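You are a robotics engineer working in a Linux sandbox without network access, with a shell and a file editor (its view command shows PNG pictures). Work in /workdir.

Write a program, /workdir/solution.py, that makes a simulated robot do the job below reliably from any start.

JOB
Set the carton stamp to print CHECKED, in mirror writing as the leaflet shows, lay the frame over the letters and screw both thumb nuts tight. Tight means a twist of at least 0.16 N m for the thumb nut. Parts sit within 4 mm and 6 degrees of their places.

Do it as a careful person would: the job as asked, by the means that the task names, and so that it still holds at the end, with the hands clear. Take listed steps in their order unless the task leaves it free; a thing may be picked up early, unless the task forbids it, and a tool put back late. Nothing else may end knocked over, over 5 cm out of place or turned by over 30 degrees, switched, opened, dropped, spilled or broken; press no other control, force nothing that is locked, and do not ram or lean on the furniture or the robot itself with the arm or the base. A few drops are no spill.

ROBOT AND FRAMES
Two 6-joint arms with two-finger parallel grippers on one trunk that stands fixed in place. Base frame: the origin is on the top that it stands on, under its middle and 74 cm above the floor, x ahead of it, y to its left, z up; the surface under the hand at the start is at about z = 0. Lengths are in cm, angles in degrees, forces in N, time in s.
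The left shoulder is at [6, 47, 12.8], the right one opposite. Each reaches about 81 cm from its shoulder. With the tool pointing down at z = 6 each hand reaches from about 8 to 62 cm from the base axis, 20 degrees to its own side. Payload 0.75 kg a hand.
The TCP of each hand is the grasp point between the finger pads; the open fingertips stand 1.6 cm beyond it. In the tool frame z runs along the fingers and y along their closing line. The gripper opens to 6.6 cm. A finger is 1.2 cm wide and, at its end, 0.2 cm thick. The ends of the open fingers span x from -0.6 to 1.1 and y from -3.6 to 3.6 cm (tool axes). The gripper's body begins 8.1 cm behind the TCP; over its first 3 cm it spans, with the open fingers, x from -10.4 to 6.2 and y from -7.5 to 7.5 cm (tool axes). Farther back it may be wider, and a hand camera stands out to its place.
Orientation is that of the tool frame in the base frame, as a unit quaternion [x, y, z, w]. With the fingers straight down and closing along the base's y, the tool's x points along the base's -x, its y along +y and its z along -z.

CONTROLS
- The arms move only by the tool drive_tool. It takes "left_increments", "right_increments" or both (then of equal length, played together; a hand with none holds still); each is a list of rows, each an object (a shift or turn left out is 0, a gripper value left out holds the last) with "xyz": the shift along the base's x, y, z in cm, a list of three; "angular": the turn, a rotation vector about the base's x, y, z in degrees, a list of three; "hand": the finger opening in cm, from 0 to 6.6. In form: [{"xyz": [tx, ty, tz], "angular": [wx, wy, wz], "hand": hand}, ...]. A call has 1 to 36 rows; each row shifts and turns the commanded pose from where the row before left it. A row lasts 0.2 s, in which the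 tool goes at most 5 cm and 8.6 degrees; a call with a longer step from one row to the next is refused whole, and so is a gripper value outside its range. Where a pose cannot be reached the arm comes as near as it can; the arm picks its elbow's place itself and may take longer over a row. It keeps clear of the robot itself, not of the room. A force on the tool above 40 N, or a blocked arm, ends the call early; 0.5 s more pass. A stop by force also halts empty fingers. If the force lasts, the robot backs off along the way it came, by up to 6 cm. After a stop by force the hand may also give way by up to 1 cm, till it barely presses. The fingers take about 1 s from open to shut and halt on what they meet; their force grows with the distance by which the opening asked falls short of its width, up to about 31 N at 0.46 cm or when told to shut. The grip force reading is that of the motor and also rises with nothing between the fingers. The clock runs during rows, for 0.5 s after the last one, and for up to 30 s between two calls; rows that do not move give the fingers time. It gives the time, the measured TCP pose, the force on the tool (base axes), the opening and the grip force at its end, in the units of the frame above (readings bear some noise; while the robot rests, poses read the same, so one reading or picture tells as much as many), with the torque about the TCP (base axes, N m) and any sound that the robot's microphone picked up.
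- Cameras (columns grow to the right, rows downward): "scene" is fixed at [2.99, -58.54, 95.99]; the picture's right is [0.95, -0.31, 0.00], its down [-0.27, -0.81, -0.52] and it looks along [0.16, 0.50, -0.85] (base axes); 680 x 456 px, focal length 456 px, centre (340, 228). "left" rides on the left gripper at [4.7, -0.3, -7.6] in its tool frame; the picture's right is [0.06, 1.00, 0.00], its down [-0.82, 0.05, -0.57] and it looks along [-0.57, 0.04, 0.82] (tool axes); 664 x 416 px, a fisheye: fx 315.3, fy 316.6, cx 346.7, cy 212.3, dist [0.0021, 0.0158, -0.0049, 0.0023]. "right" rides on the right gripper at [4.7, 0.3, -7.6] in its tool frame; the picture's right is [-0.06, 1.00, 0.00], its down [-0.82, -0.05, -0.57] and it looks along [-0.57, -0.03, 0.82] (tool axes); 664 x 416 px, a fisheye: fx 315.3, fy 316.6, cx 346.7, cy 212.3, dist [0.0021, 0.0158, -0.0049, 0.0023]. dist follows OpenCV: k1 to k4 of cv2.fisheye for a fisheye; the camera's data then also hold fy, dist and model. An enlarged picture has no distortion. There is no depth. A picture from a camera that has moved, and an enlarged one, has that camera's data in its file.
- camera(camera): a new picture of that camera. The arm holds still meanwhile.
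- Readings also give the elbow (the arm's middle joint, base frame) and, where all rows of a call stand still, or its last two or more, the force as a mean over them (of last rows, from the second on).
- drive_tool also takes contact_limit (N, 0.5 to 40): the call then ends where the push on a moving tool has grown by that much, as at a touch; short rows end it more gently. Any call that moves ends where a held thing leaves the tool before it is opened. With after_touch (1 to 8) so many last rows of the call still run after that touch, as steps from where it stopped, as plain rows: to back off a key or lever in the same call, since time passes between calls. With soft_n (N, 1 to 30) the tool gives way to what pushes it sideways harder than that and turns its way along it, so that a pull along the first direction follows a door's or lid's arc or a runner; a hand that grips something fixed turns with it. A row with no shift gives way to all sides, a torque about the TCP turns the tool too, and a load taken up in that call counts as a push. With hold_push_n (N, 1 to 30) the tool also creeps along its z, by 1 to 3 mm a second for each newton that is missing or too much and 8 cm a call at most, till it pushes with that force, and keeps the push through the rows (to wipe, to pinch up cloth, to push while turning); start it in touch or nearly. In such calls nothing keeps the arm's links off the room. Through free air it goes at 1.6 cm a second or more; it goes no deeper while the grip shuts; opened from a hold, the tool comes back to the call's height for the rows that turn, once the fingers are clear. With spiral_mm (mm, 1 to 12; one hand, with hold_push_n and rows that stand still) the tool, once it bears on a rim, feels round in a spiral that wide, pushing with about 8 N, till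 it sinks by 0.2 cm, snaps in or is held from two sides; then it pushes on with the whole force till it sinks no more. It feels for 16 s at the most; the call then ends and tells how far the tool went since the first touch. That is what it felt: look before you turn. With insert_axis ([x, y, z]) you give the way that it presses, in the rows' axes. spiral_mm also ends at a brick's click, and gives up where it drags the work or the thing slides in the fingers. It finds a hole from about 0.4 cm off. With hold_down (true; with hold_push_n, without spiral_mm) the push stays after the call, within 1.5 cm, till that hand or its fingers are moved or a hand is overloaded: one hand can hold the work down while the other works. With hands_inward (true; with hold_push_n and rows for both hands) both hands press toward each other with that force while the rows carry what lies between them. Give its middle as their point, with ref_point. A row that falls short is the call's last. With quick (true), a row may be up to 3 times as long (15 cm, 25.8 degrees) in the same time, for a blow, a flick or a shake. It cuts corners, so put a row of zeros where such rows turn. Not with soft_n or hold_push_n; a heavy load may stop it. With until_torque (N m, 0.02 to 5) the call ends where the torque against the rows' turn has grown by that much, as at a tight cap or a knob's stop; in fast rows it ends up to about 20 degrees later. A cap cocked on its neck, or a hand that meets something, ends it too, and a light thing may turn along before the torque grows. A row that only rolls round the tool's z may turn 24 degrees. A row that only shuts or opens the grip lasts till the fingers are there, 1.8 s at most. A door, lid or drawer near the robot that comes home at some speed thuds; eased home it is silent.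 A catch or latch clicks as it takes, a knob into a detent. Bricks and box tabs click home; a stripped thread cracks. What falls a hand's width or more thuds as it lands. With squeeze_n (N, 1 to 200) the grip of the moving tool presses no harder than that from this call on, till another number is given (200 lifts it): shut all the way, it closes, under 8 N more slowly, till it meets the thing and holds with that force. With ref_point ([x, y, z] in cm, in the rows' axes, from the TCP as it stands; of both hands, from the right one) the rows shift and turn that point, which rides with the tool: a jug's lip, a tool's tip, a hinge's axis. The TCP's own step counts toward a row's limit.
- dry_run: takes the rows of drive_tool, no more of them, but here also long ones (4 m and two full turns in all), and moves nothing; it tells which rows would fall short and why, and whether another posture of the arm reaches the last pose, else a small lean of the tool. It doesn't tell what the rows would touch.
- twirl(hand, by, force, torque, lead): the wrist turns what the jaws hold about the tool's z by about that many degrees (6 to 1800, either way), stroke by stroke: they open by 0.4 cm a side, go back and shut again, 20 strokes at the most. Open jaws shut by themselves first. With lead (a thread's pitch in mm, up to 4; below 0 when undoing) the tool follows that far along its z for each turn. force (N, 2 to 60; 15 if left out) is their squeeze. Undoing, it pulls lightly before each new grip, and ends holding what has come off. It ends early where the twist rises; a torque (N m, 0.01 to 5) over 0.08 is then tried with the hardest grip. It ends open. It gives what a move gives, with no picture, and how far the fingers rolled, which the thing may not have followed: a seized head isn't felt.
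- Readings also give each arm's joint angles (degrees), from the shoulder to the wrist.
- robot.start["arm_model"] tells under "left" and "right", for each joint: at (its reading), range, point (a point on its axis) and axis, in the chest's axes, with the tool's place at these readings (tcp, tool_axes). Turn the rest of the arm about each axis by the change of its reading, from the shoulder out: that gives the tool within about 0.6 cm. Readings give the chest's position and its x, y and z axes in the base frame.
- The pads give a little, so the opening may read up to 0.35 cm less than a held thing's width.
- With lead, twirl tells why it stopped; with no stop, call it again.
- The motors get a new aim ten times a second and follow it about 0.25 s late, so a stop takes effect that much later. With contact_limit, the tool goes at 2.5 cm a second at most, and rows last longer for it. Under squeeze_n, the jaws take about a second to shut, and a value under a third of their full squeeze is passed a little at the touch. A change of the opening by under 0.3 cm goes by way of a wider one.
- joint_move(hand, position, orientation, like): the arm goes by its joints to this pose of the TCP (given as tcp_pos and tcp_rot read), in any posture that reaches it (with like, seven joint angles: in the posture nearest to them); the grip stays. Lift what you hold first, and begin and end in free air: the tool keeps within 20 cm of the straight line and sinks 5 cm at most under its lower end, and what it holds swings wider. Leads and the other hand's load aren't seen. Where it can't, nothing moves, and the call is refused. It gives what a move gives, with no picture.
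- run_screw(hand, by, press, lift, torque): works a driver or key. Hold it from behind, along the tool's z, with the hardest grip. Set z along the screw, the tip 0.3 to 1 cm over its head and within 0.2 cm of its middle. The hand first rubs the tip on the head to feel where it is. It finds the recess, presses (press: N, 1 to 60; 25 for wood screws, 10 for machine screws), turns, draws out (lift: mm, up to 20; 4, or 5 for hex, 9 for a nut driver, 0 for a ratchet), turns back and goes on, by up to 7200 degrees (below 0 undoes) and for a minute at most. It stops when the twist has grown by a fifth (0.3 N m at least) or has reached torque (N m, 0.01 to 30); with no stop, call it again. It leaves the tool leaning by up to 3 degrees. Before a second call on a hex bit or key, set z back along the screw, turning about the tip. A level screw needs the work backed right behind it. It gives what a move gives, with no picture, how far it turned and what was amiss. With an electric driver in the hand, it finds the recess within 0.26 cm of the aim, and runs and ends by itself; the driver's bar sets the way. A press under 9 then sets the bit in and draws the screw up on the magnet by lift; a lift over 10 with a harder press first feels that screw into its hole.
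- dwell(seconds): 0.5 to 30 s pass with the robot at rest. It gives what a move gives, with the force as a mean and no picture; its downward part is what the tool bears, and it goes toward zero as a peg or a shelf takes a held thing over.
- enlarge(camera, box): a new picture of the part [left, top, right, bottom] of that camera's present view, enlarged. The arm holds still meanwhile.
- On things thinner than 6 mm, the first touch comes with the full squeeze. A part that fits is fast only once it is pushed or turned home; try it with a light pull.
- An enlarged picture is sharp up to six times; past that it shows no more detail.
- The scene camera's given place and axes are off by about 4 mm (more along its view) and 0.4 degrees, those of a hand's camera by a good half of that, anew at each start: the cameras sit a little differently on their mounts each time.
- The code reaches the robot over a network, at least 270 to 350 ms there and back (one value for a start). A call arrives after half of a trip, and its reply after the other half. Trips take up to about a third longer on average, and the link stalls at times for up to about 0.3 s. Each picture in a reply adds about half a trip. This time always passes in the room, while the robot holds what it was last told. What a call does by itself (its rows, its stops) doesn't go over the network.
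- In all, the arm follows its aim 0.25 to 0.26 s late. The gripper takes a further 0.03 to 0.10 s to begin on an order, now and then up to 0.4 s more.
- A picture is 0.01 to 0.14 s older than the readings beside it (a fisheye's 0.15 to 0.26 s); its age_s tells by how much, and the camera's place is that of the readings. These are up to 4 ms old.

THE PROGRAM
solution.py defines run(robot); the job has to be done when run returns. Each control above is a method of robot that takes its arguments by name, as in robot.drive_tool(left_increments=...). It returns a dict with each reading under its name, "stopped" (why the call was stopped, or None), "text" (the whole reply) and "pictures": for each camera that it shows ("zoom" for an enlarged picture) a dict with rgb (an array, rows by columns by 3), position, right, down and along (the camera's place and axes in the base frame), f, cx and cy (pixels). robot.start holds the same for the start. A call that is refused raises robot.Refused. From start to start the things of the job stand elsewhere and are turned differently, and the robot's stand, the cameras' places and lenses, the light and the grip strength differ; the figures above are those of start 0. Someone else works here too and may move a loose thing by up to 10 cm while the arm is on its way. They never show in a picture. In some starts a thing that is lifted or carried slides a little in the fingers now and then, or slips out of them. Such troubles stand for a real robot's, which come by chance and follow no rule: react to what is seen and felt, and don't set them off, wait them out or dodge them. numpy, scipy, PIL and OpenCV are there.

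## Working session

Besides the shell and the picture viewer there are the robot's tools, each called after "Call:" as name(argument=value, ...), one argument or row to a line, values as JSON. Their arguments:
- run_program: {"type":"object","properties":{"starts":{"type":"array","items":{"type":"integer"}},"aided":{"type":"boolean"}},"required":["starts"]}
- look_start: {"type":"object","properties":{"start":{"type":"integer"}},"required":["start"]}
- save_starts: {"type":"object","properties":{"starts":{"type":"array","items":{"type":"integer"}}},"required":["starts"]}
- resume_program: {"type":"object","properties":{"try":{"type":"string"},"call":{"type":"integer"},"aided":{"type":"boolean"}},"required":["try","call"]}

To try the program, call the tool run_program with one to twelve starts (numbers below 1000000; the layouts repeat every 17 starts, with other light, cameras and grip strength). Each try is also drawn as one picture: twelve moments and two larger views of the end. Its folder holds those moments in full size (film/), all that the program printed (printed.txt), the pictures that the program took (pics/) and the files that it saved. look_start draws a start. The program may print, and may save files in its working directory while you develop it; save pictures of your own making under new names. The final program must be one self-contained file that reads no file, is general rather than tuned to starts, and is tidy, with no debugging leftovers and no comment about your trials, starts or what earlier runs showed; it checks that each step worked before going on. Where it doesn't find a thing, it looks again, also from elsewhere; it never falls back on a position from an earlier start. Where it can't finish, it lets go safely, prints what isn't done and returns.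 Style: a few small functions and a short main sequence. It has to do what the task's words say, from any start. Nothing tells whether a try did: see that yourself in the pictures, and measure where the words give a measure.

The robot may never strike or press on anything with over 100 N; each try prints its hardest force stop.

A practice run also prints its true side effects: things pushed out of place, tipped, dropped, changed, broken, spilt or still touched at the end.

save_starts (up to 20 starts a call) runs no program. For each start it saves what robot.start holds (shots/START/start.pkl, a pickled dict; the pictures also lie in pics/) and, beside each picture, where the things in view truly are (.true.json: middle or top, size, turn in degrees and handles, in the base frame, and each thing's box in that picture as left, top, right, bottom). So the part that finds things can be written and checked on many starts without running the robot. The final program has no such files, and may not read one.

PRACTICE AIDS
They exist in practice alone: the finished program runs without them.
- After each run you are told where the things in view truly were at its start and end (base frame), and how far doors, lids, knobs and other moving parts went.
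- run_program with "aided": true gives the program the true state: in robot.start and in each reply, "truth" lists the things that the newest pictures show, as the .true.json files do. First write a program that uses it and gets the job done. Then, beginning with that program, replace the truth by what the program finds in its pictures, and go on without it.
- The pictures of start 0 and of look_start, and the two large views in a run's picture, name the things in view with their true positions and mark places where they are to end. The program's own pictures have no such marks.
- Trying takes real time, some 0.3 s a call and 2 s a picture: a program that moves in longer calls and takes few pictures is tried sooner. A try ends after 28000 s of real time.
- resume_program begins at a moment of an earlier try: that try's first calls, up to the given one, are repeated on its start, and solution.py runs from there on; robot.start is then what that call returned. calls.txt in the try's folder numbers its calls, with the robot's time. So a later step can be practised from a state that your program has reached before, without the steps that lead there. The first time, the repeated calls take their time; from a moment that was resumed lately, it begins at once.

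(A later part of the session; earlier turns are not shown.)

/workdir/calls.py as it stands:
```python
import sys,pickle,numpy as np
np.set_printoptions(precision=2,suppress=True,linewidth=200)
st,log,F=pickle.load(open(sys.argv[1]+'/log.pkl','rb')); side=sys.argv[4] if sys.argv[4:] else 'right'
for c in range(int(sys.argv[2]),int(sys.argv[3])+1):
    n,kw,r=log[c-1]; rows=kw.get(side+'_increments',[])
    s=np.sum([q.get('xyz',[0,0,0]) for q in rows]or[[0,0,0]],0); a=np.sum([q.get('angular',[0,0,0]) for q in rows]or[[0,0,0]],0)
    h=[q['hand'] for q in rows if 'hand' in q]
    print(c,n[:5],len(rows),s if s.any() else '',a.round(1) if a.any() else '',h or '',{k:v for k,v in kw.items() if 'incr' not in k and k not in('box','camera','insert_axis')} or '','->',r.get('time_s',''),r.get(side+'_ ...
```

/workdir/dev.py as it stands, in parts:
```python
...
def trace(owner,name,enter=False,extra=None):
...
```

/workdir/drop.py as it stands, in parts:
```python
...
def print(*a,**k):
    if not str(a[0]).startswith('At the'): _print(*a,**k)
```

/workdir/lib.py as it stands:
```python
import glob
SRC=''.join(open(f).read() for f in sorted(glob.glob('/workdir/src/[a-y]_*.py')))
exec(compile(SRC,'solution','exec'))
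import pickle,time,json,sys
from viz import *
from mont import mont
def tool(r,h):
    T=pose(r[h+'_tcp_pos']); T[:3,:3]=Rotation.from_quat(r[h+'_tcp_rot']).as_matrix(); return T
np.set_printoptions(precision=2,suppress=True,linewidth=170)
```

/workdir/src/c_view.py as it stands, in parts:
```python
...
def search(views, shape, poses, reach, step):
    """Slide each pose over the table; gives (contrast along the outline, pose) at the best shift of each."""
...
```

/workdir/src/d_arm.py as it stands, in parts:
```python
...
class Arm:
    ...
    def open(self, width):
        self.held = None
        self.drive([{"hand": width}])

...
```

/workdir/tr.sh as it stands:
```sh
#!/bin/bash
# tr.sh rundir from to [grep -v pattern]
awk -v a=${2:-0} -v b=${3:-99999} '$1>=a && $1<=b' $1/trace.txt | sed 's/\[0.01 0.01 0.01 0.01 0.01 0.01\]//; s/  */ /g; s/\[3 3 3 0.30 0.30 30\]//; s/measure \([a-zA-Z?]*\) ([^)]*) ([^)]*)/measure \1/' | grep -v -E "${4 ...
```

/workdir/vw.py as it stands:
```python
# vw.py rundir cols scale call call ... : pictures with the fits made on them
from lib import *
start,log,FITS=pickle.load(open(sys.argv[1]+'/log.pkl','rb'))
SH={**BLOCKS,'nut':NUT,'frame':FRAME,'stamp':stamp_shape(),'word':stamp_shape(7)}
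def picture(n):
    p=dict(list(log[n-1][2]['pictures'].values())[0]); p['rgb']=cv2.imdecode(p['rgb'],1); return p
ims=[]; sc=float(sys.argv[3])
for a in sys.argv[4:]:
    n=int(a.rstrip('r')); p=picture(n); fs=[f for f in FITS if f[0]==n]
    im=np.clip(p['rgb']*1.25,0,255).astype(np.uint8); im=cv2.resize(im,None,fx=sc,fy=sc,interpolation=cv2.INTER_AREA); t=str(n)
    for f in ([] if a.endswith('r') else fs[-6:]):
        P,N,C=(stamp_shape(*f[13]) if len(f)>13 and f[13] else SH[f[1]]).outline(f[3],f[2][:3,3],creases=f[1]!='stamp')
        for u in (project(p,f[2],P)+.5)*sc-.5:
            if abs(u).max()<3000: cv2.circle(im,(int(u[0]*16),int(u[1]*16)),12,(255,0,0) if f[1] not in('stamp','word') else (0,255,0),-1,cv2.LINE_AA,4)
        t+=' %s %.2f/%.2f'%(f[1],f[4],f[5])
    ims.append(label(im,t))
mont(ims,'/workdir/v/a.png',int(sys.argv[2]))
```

View /workdir/v/a.png

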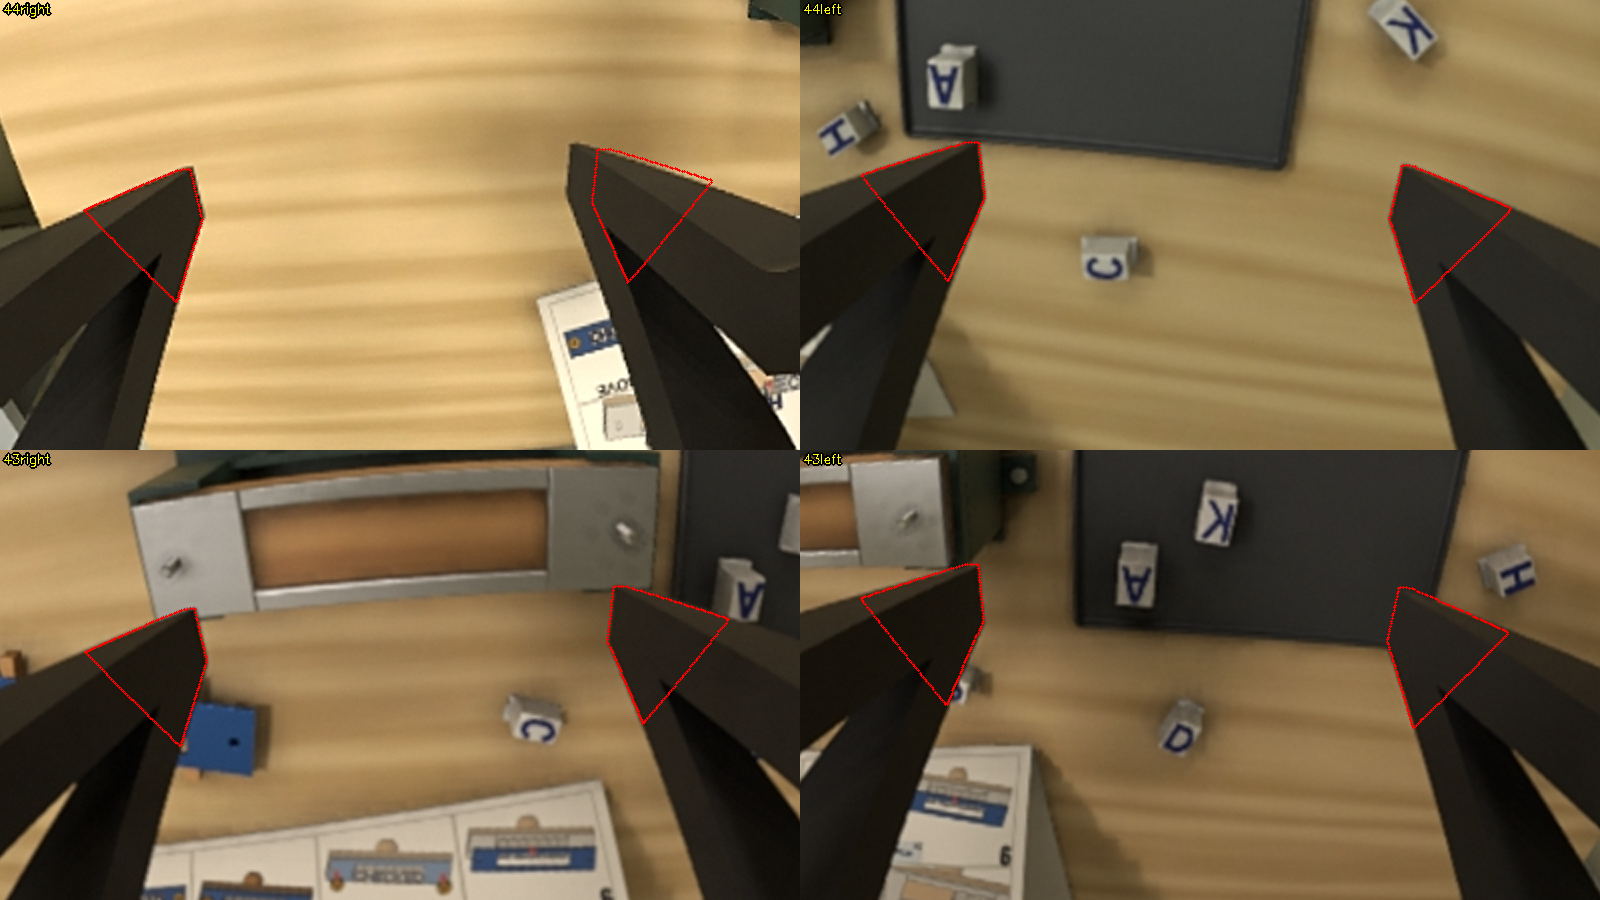

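```bash
cd /workdir; python3 vw.py runs/019_start36 4 0.7 727 748 805 840 847r 857r 857 864r
```

```text
(no output)
```

View /workdir/v/a.png

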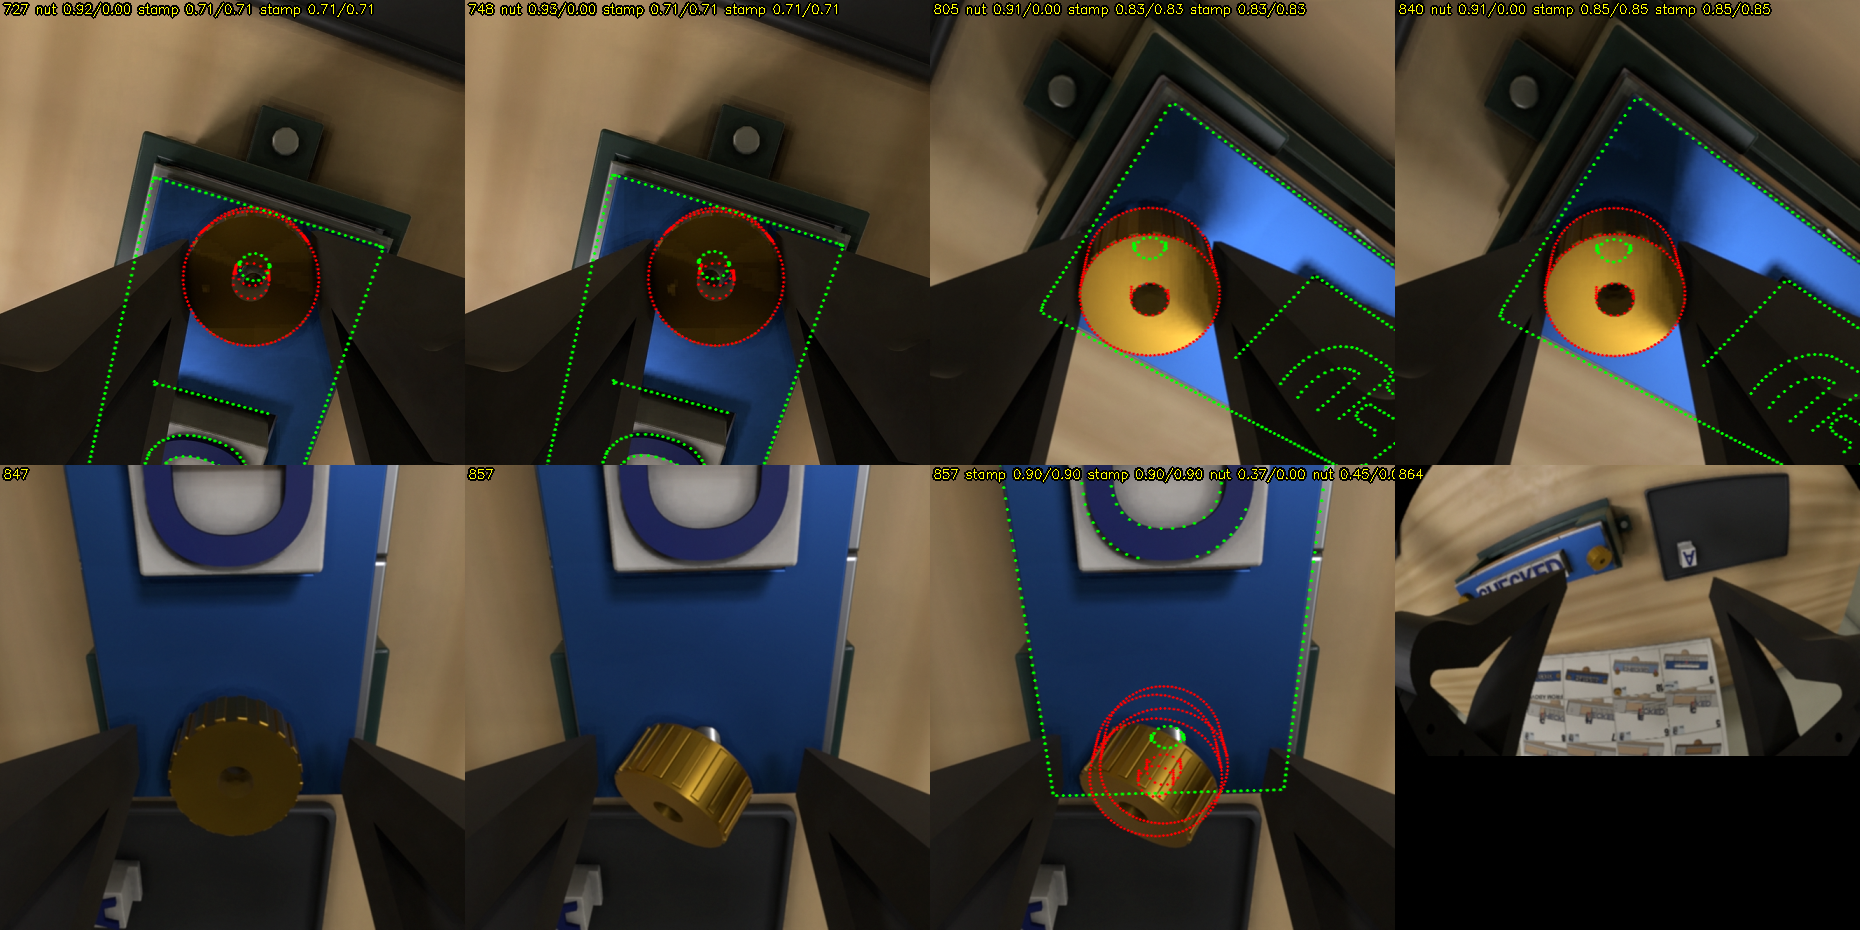

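```bash
cd /workdir; cat > t30.py <<'E'
import glob,re,sys
for d in sorted(sum((glob.glob(a) for a in sys.argv[1:]),[])):
    out=None
    for l in open(d+'/trace.txt'):
        if '> screw_nut' in l: out=[]; obs=[]
        if out is None: continue
        m=re.search(r'observe \w+ = \((\S+) (\S+) (\S+)',l)
        if m and float(m[3])<2.25 and 'prev' in dir() and prev<-0.3: obs.append('(%.2f %.2f %.2f)'%(abs(float(m[1]))-9.95,float(m[2]),float(m[3])))
        m=re.search(r' sink .*miss \[\s*(\S+)\s+(\S+)\s+(\S+)',l)
        if m: prev=float(m[3]); goal=float(re.search(r'\(\S+ \S+ (\S+)',l)[1]); z=goal-prev
        m=re.search(r'check \w+ nut.*miss \[\s*(\S+)\s+(\S+)\s+(\S+)',l)
        if m: out.append('%.2f'%float(m[3]))
        m=re.search(r'roll (\w)\w+ 288.*tool \(\S+ \S+ (\S+)',l)
        if m and len(out)<6: out.append('[%s%+.2f]'%(m[1],float(m[2])-z))
        if '< screw_nut' in l or '! screw_nut' in l: print(d[5:],*obs,*out); out=None
E
python3 t30.py 'runs/01[89]*'
```

```text
018_start20 [r-0.17] [r-0.16] [r-0.24] [r-0.17] [r-0.19] [r+0.01]
018_start20 [r-0.01] [r-0.05] [r-0.48] [r-0.25] [r-0.19] [r+0.03]
018_start24 [r-0.04] [r-0.07] [r-0.13] [r-0.32] [r-0.28] [r-0.21]
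018_start24
018_start24 [r-0.05] [r-0.32] [r-0.26] [r-0.40] [r+0.00] [r-0.21]
018_start27 [r-0.06] [r-0.14] [r-0.09] [r-0.15] [r-0.22] [r-0.24]
018_start27 [r-0.57] [r-0.03] [r+0.13] [r+0.03] [r-0.08] [r+0.08]
018_start28 [r-0.10] [r-0.21] [r-0.23] [r+0.06] [r-0.19] [r+0.26]
018_start28 [l+0.25] [l-0.01] [l-0.16] [l-0.05] [l-0.17] [l-0.15]
018_start32 [r-0.18] [r-0.23] [r-0.09] [r-0.05] [r-0.26] [r-0.26]
018_start32 [r-0.12] [r-0.32] [r-0.24] [r-0.12] [r-0.31] [r+0.02]
019_start30 [r-0.03] [r-0.16] [r-0.07] [r-0.14] [r-0.23] [r-0.26]
019_start30 [r-0.13] [r-0.02] [r-0.33] [r+0.03] [r-0.37] [r-0.01]
019_start34 [r-0.09] [r-0.20] [r-0.19] [r-0.22] [r-0.25] [r-0.17]
019_start34 [r+0.08] [r-0.47] [r+0.04] [r-0.23] [r-0.42] [r-0.13]
019_start35 [r+0.07] [r-0.05] [r-0.21] [r+0.14] [r-0.13] [r-0.15]
019_start35 [r+0.00] [r-0.50] [r-0.21] [r-0.29] [r-0.32] [r-0.38]
019_start36 [r-0.34] [r-0.16] [r+0.22] [r-0.24] [r-0.09] [r-0.24]
019_start36
019_start36 [l+0.52]
019_start36
019_start36
019_start36
019_start36
019_start36
019_start36
019_start38 [r-0.32] [r-0.23] [r-0.16] [r-0.33] [r-0.27] [r-0.14]
019_start38 [l-0.16] [l-0.21] [l-0.11] [l-0.26] [l-0.19] [l-0.25]
019_start40 [r-0.27] [r-0.25] [r-0.11] [r-0.24] [r-0.17] [r-0.13]
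019_start40 [r-0.02] [r+0.02] [r-0.40] [r-0.23] [r-0.15] [r-0.34]
019_start43 [r-0.23] [r-0.08] [r-0.13] [r-0.20] [r-0.12] [r-0.16]
019_start43 [r+0.92] [r-0.12] [r-0.25] [r-0.17] [r-0.32] [r-0.50]
```

```bash
cd /workdir; sed -i 's/check \\w+ nut/check +\\w+ nut/; s/observe \\w+ = /observe +\\w+ += /; s/roll (\\w)\\w+ 288/roll (\\w)\\w+ 288/' t30.py; python3 t30.py 'runs/01[89]*' | awk 'NF>1' | cut -c1-200; grep -n "> screw_nut" runs/019_start43/trace.txt
```

```text
018_start20 (-0.04 0.03 1.67) 0.58 [r-0.17] 0.50 [r-0.16] 0.46 [r-0.24] 0.40 0.34 0.29 0.20 0.14 0.04 0.07
018_start20 (0.02 0.07 1.55) 0.63 [r-0.01] 0.58 [r-0.05] 0.50 [r-0.48] 0.44 0.36 0.29 0.22 0.15 -0.11
018_start24 (-0.11 -0.00 1.49) 0.57 [r-0.04] 0.50 [r-0.07] 0.43 [r-0.13] 0.36 0.25 0.18 0.14 0.08 0.11
018_start24 (0.09 -0.04 1.94)
018_start24 (0.03 0.05 1.56) 0.58 [r-0.05] 0.52 [r-0.32] 0.45 [r-0.26] 0.37 0.32 0.25 0.18 0.08 0.02
018_start27 (-0.01 0.04 1.56) 0.57 [r-0.06] 0.48 [r-0.14] 0.41 [r-0.09] 0.35 0.27 0.18 0.14 0.06 0.03
018_start27 (0.02 0.02 1.35) 0.58 [r-0.57] 0.49 [r-0.03] 0.42 [r+0.13] 0.42 0.31 0.24 0.19 0.12 -0.08
018_start28 (-0.09 0.04 1.63) 0.59 [r-0.10] 0.53 [r-0.21] 0.47 [r-0.23] 0.43 0.32 0.25 0.20 0.13 0.03
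018_start28 (0.03 0.02 1.56) 0.55 [l+0.25] 0.47 [l-0.01] 0.41 [l-0.16] 0.38 0.30 0.19 0.12 0.06 0.07
018_start32 (0.02 -0.02 1.53) 0.67 [r-0.18] 0.54 [r-0.23] 0.47 [r-0.09] 0.39 0.30 0.24 0.18 0.09 -0.01
018_start32 (0.02 0.02 1.59) 0.66 [r-0.12] 0.60 [r-0.32] 0.54 [r-0.24] 0.44 0.41 0.33 0.23 0.12 -0.09
019_start30 (-0.01 0.02 1.52) 0.63 [r-0.03] 0.53 [r-0.16] 0.45 [r-0.07] 0.40 0.30 0.27 0.18 0.13 0.12
019_start30 (0.03 0.04 1.46) 0.54 [r-0.13] 0.47 [r-0.02] 0.41 [r-0.33] 0.35 0.26 0.24 0.14 -0.03 0.05
019_start34 (-0.01 0.00 1.54) 0.50 [r-0.09] 0.54 [r-0.20] 0.50 [r-0.19] 0.41 0.38 0.29 0.19 0.10 0.08
019_start34 (0.09 0.04 1.61) 0.62 [r+0.08] 0.61 [r-0.47] 0.34 [r+0.04] 0.48 0.38 0.21 0.26 0.21 0.16 -0.01
019_start35 (-0.04 -0.04 1.42) 0.50 [r+0.07] 0.44 [r-0.05] 0.32 [r-0.21] 0.29 0.20 0.18 0.10 -0.01 0.08
019_start35 (0.09 -0.01 1.60) 0.64 [r+0.00] 0.60 [r-0.50] 0.53 [r-0.21] 0.42 0.33 0.29 0.20 0.10 0.01
019_start36 (-0.04 -0.06 1.51) 0.61 [r-0.34] 0.48 [r-0.16] 0.45 [r+0.22] 0.38 0.29 0.24 0.19 0.10 -0.00
019_start36 (0.15 -0.09 2.14) (0.13 0.06 2.06)
019_start36 (0.08 0.06 1.91) (0.10 0.07 1.91) (-0.05 -0.06 1.45) 0.43 [l+0.52]
019_start38 (0.01 0.09 1.48) 0.60 [r-0.32] 0.56 [r-0.23] 0.48 [r-0.16] 0.37 0.35 0.26 0.18 0.13 0.06
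019_start38 (0.01 0.09 1.99) (0.11 0.10 2.11) (-0.08 0.09 1.66) 0.55 [l-0.16] 0.45 [l-0.21] 0.40 [l-0.11] 0.33 0.26 0.15 0.07 -0.04 0.09
019_start40 (0.03 -0.05 1.54) 0.54 [r-0.27] 0.47 [r-0.25] 0.37 [r-0.11] 0.29 0.22 0.15 0.09 -0.05 0.02
019_start40 (0.15 -0.04 1.83) 0.64 [r-0.02] 0.60 [r+0.02] 0.54 [r-0.40] 0.46 0.39 0.30 0.24 0.18 -0.04
019_start43 (-0.05 -0.03 1.53) 0.59 [r-0.23] 0.49 [r-0.08] 0.42 [r-0.13] 0.34 0.30 0.18 0.14 0.10 0.07
019_start43 (0.02 0.03 1.47) 0.52 [r+0.92] 0.56 0.39 [r-0.12] 0.49 0.42 0.33 0.27 0.16 0.15 0.05 -0.03
578: 653  900.5 > screw_nut  nut (9.95 0.00 1.00 y0.0 t0.0)
670: 824 1237.6 > screw_nut  nut (-9.95 0.00 1.00 y0.0 t0.0)
```

```bash
cd /workdir; ./tr.sh runs/019_start43 865 915 "measure" 190 | head -30; python3 calls.py runs/019_start43 868 890 right | cut -c1-150; python3 calls.py runs/019_start28 1 1 2>/dev/null; grep -h "roll.* 288" runs/019_start3[045]/trace.txt | cut -c1-190 | head -24
```

```text
 870 1317.3 move right (29.97 0.12 12.72 y24.8 t180.0) 0.30 = None n3 miss [ 0.2 -0.08 0.02 0.07 0.19 -0.07] F [1.6, 5.1, 0.7]
 871 1317.3 check right nut(-9.97 0.03 1.47 y-160.2 t0.8) (-9.95 0.00 1.00 y0.0 t0.0) [0.30 0.30 0.90 8 8 180] = None #871 sh0.95 miss [-0.04 -0.02 0.52 -0.54 -0.45 -0.04]
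 875 1322.2 sink right (29.92 0.14 12.07 y24.9 t180.0) 0.20 = None n4 miss [-0.04 0.04 -0.1 -0.24 -0.16 0.11] F [0.3, 1.9, 0.3]
 876 1324.4 close right 12 = None w 2.40
 880 1337.3 move right (29.92 0.14 12.77 y-60.1 t180.0) 0.30 = None n2 miss [-0.11 0.1 0.16 -0.21 -0.18 -0.06] F [2.6, 4.7, 0.3]
 881 1337.3 check right nut(-9.99 -0.02 1.52 y-0.0 t0.7) (-9.95 0.00 1.00 y0.0 t0.0) [0.30 0.30 0.90 8 8 180] = None #881 sh0.94 miss [-0.15 0.06 0.56 0.11 -0.03 0.05]
 890 1347.7 sink right (30.01 0.25 12.11 y-60.2 t180.0) 0.20 = None n9 miss [-0.1 -0.03 -0.04 -0.02 -0.11 0.15] F [-0.5, -2.3, -1.1]
 892 1352.1 move right (30.01 0.25 12.81 y24.8 t180.0) 0.30 = None n1 miss [-0. 0.11 0.19 0.44 -0.95 0.01] F [-2.3, -3.3, -1.6]
 893 1352.1 check right nut(-10.10 0.06 1.56 y0.0 t0.1) (-9.95 0.00 1.00 y0.0 t0.0) [0.30 0.30 0.90 8 8 180] = None #893 sh0.94 miss [-0.03 0.05 0.39 -0.56 -0.06 0.02]
 895 1355.3 sink right (30.00 0.13 11.94 y24.8 t180.0) 0.20 = None n2 miss [-0.13 0.04 0.52 0.59 -0.58 -0.07] F [1.7, 3.7, -0.1]
 896 1357.4 close right 12 = None w 2.44
 897 1366.0 roll right 288 8 0.10 = None tool (30.00 0.16 11.30 y97.4 t176.9) j6 143 w 2.40 twist 0.04 F [1.7, 2.9, 2.2]
 901 1378.0 move right (30.00 0.13 12.64 y24.8 t180.0) 0.30 = None n3 miss [ 0.24 -0.16 -0.03 0.13 0.04 -0.51] F [2.5, 5.0, 0.6]
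 902 1378.0 check right nut(-9.98 0.05 1.39 y0.0 t0.6) (-9.95 0.00 1.00 y0.0 t0.0) [0.30 0.30 0.90 8 8 180] = None #902 sh0.94 miss [-0.05 0.05 0.49 -0.25 -0.35 0.01]
 913 1390.6 sink right (30.00 0.15 12.04 y24.8 t180.0) 0.20 = None n11 miss [ 0.04 -0.12 0.21 -0.2 0.03 -0.2 ] F [0.1, 1.6, 1.6]
 914 1392.6 close right 12 = None w 2.45
 915 1401.2 roll right 288 8 0.10 = None tool (30.01 0.27 11.58 y97.4 t179.0) j6 144 w 2.36 twist 0.03 F [1.4, 3.7, 1.8]
868 drive 36 [-0.02  0.25 -0.61] [-12.3   5.9 267.3]   -> 1315.2 [30.17, 0.35, 11.65] [2.2, 4.2, 0.0] 3.82  
869 drive 1 [-0.    0.01 -0.02] [-0.3  0.1  7.4]   -> 1316.3 [30.16, 0.37, 11.49] [2.1, 5.8, 1.0] 3.82  
870 drive 1 [-0.09 -0.27  0.97] [2.3 0.4 0.5]   -> 1317.3 [29.87, 0.18, 12.5] [1.6, 5.1, 0.7] 3.82  
871 enlar 0     ->      [33.85  2.29 20.21]
872 drive 1 [ 0.05 -0.05 -0.2 ] [ 0.   0.2 -0.1]   -> 1319.1 [29.94, 0.18, 12.5] [2.7, 4.9, 0.4] 3.82  
873 drive 1 [ 0.   -0.05 -0.2 ] [-0.1  0.2 -0.1]   -> 1320.2 [30.0, 0.1, 12.2] [2.7, 4.7, 1.1] 3.82  
874 drive 1 [-0.04  0.   -0.2 ] [ 0.   0.2 -0.1]   -> 1321.2 [29.91, 0.11, 12.08] [2.2, 5.1, 1.5] 3.82  
875 drive 1 [ 0.02 -0.   -0.2 ] [-0.1 -0.2 -0.2]   -> 1322.2 [29.98, 0.06, 11.97] [0.3, 1.9, 0.3] 3.82  
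876 drive 1   [0] {'squeeze_n': 12} -> 1324.4 [29.94, 0.03, 11.82] [1.1, 2.3, -0.1] 2.4  
877 drive 36 [ 0.   -0.   -0.08] [  12.4   -4.7 -287.7]  {'until_torque': 0.08} -> 1331.3 [29.95, -0.04, 12.9] [-0.5, -0.8, -0.6] 0.02 stopped in row 
878 drive 1   [3.8]  -> 1332.8 [29.99, -0.11, 12.91] [-0.3, -0.4, -0.6] 3.81  
879 drive 13 [ 0.01  0.29 -0.35] [ 0.   2.4 94.8]   -> 1336.2 [29.81, 0.31, 11.82] [1.9, 5.4, 0.5] 3.81  
880 drive 1 [ 0.19 -0.13  0.74] [ 1.7 -2.3  0.4]   -> 1337.3 [30.11, 0.08, 12.4] [2.6, 4.7, 0.3] 3.81  
881 enlar 0     ->      [32.07 -3.91 20.02]
882 drive 1 [-0.01  0.07 -0.2 ] [-0.2 -0.2 -0.1]   -> 1339.3 [30.14, 0.11, 12.38] [2.2, 4.5, 0.0] 3.81  
883 drive 1 [-0.03  0.05 -0.2 ] [-0.3 -0.  -0.1]   -> 1340.4 [30.21, 0.08, 12.35] [0.4, 0.9, -0.6] 3.81  
884 drive 1 [-0.08  0.07 -0.2 ] [-0.2  0.1 -0.1]   -> 1341.4 [29.98, 0.13, 12.42] [-0.2, -3.3, -1.9] 3.81  
885 drive 1 [ 0.08  0.03 -0.2 ] [-0.1  0.1 -0.1]   -> 1342.5 [29.99, 0.14, 12.44] [-0.2, -0.5, -0.5] 3.81  
886 drive 1 [ 0.07  0.03 -0.2 ] [-0.1  0.1 -0.1]   -> 1343.5 [30.02, 0.24, 12.42] [0.5, -0.3, 0.6] 3.81  
887 drive 1 [ 0.05 -0.04 -0.2 ] [-0.3  0.1 -0.1]   -> 1344.5 [29.97, 0.3, 12.44] [-0.5, -0.5, 0.6] 3.81  
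888 drive 1 [ 0.08 -0.09 -0.2 ] [-0.4  0.1 -0.1]   -> 1345.6 [29.99, 0.22, 12.25] [-1.0, -2.0, -0.9] 3.81  
889 drive 1 [ 0.07 -0.03 -0.2 ] [-0.1 -0.  -0.1]   -> 1346.7 [30.04, 0.24, 12.22] [-1.2, -0.8, 0.1] 3.81  
890 drive 1 [ 0.04 -0.04 -0.2 ] [-0.1 -0.  -0.1]   -> 1347.7 [30.19, 0.21, 11.95] [-0.5, -2.3, -1.1] 3.81  
 603  877.7   roll right 288 8 0.10 = None tool (19.99 -19.93 12.25 y97.2 t178.6) j6 142 w 2.37 twist 0.08 F [2.1, 2.4, 1.5]
 617  911.8   roll right 288 8 0.10 = None tool (19.95 -19.78 11.97 y97.6 t179.2) j6 142 w 2.38 twist 0.04 F [4.3, 6.9, -0.1]
 630  945.4   roll right 288 8 0.10 = None tool (20.00 -20.14 12.03 y97.3 t179.6) j6 143 w 2.38 twist 0.05 F [0.5, -0.2, 3.0]
 644  977.9   roll right 288 8 0.10 = None tool (20.04 -20.05 11.76 y97.5 t179.2) j6 142 w 2.41 twist 0.08 F [-1.3, 1.3, 4.9]
 658 1012.2   roll right 288 8 0.10 = None tool (20.02 -20.07 11.61 y97.1 t179.2) j6 143 w 2.41 twist 0.02 F [1.1, -0.6, 5.7]
 671 1045.8   roll right 288 8 0.10 = None tool (20.03 -20.04 11.66 y97.1 t179.3) j6 143 w 2.41 twist 0.01 F [0.8, 0.1, 5.2]
 685 1080.6   roll right 288 8 0.10 = None tool (20.04 -20.07 11.58 y97.2 t179.2) j6 142 w 2.36 twist 0.03 F [0.7, -0.9, 5.1]
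 698 1112.4   roll right 288 8 0.10 = stopped in row 35 (right hand): the torque grew by the amount asked; the commanded pose is now the measured one tool (19.95 -19.97 11.52 y125.8 t179.6) 
 766 1228.0   roll right 288 8 0.10 = None tool (20.04 -0.09 12.04 y107.1 t177.5) j6 142 w 2.45 twist 0.01 F [0.6, 3.1, 0.0]
 778 1259.0   roll right 288 8 0.10 = None tool (20.12 -0.30 12.00 y107.2 t177.6) j6 142 w 2.39 twist 0.02 F [1.1, 2.8, 2.7]
 794 1293.2   roll right 288 8 0.10 = None tool (20.05 -0.07 11.59 y107.1 t178.2) j6 143 w 2.37 twist 0.03 F [0.6, 0.2, 3.0]
 806 1323.9   roll right 288 8 0.10 = None tool (19.98 0.07 12.01 y106.9 t178.2) j6 143 w 2.36 twist 0.02 F [2.4, 8.8, 1.0]
 823 1359.0   roll right 288 8 0.10 = None tool (20.01 -0.03 11.51 y107.1 t178.8) j6 143 w 2.42 twist 0.03 F [0.1, 2.3, 5.0]
 833 1386.0   roll right 288 8 0.10 = None tool (20.07 -0.16 11.83 y107.0 t178.1) j6 143 w 2.33 twist 0.03 F [1.0, 2.9, -2.9]
 851 1423.7   roll right 288 8 0.10 = None tool (19.98 0.08 11.47 y107.3 t179.1) j6 143 w 2.37 twist 0.01 F [2.1, 5.2, 6.2]
 872 1463.0   roll right 288 8 0.10 = stopped in row 30 (right hand): the torque grew by the amount asked; the commanded pose is now the measured one tool (19.88 -0.11 11.14 y162.2 t178.4) j
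 576  895.6   roll right 288 8 0.10 = None tool (29.65 -19.74 12.00 y87.5 t178.8) j6 139 w 2.37 twist 0.03 F [1.3, 2.6, 4.4]
 590  926.9   roll right 288 8 0.10 = None tool (29.62 -19.90 11.90 y87.6 t179.5) j6 140 w 2.42 twist -0.00 F [1.5, 2.5, 3.8]
 604  964.3   roll right 288 8 0.10 = None tool (29.62 -19.95 11.91 y87.4 t179.6) j6 140 w 2.36 twist 0.02 F [1.1, 1.1, 6.6]
 618  999.9   roll right 288 8 0.10 = None tool (29.65 -19.81 11.83 y87.4 t179.9) j6 140 w 2.43 twist 0.04 F [1.8, 1.4, 4.2]
 632 1036.0   roll right 288 8 0.10 = None tool (29.67 -19.95 11.62 y87.6 t179.1) j6 139 w 2.39 twist 0.05 F [0.7, -0.2, 6.9]
 646 1070.6   roll right 288 8 0.10 = None tool (29.68 -19.66 11.60 y87.7 t179.5) j6 140 w 2.39 twist -0.00 F [2.6, 2.8, 4.2]
 662 1105.6   roll right 288 8 0.10 = None tool (29.67 -19.70 11.40 y87.3 t179.4) j6 140 w 2.37 twist 0.03 F [2.3, 2.3, 2.3]
 673 1135.5   roll right 288 8 0.10 = stopped in row 33 (right hand): the held thing left the tool; the commanded pose is now the measured one tool (28.58 -18.79 11.92 y123.0 t178.1) j6 105 
```

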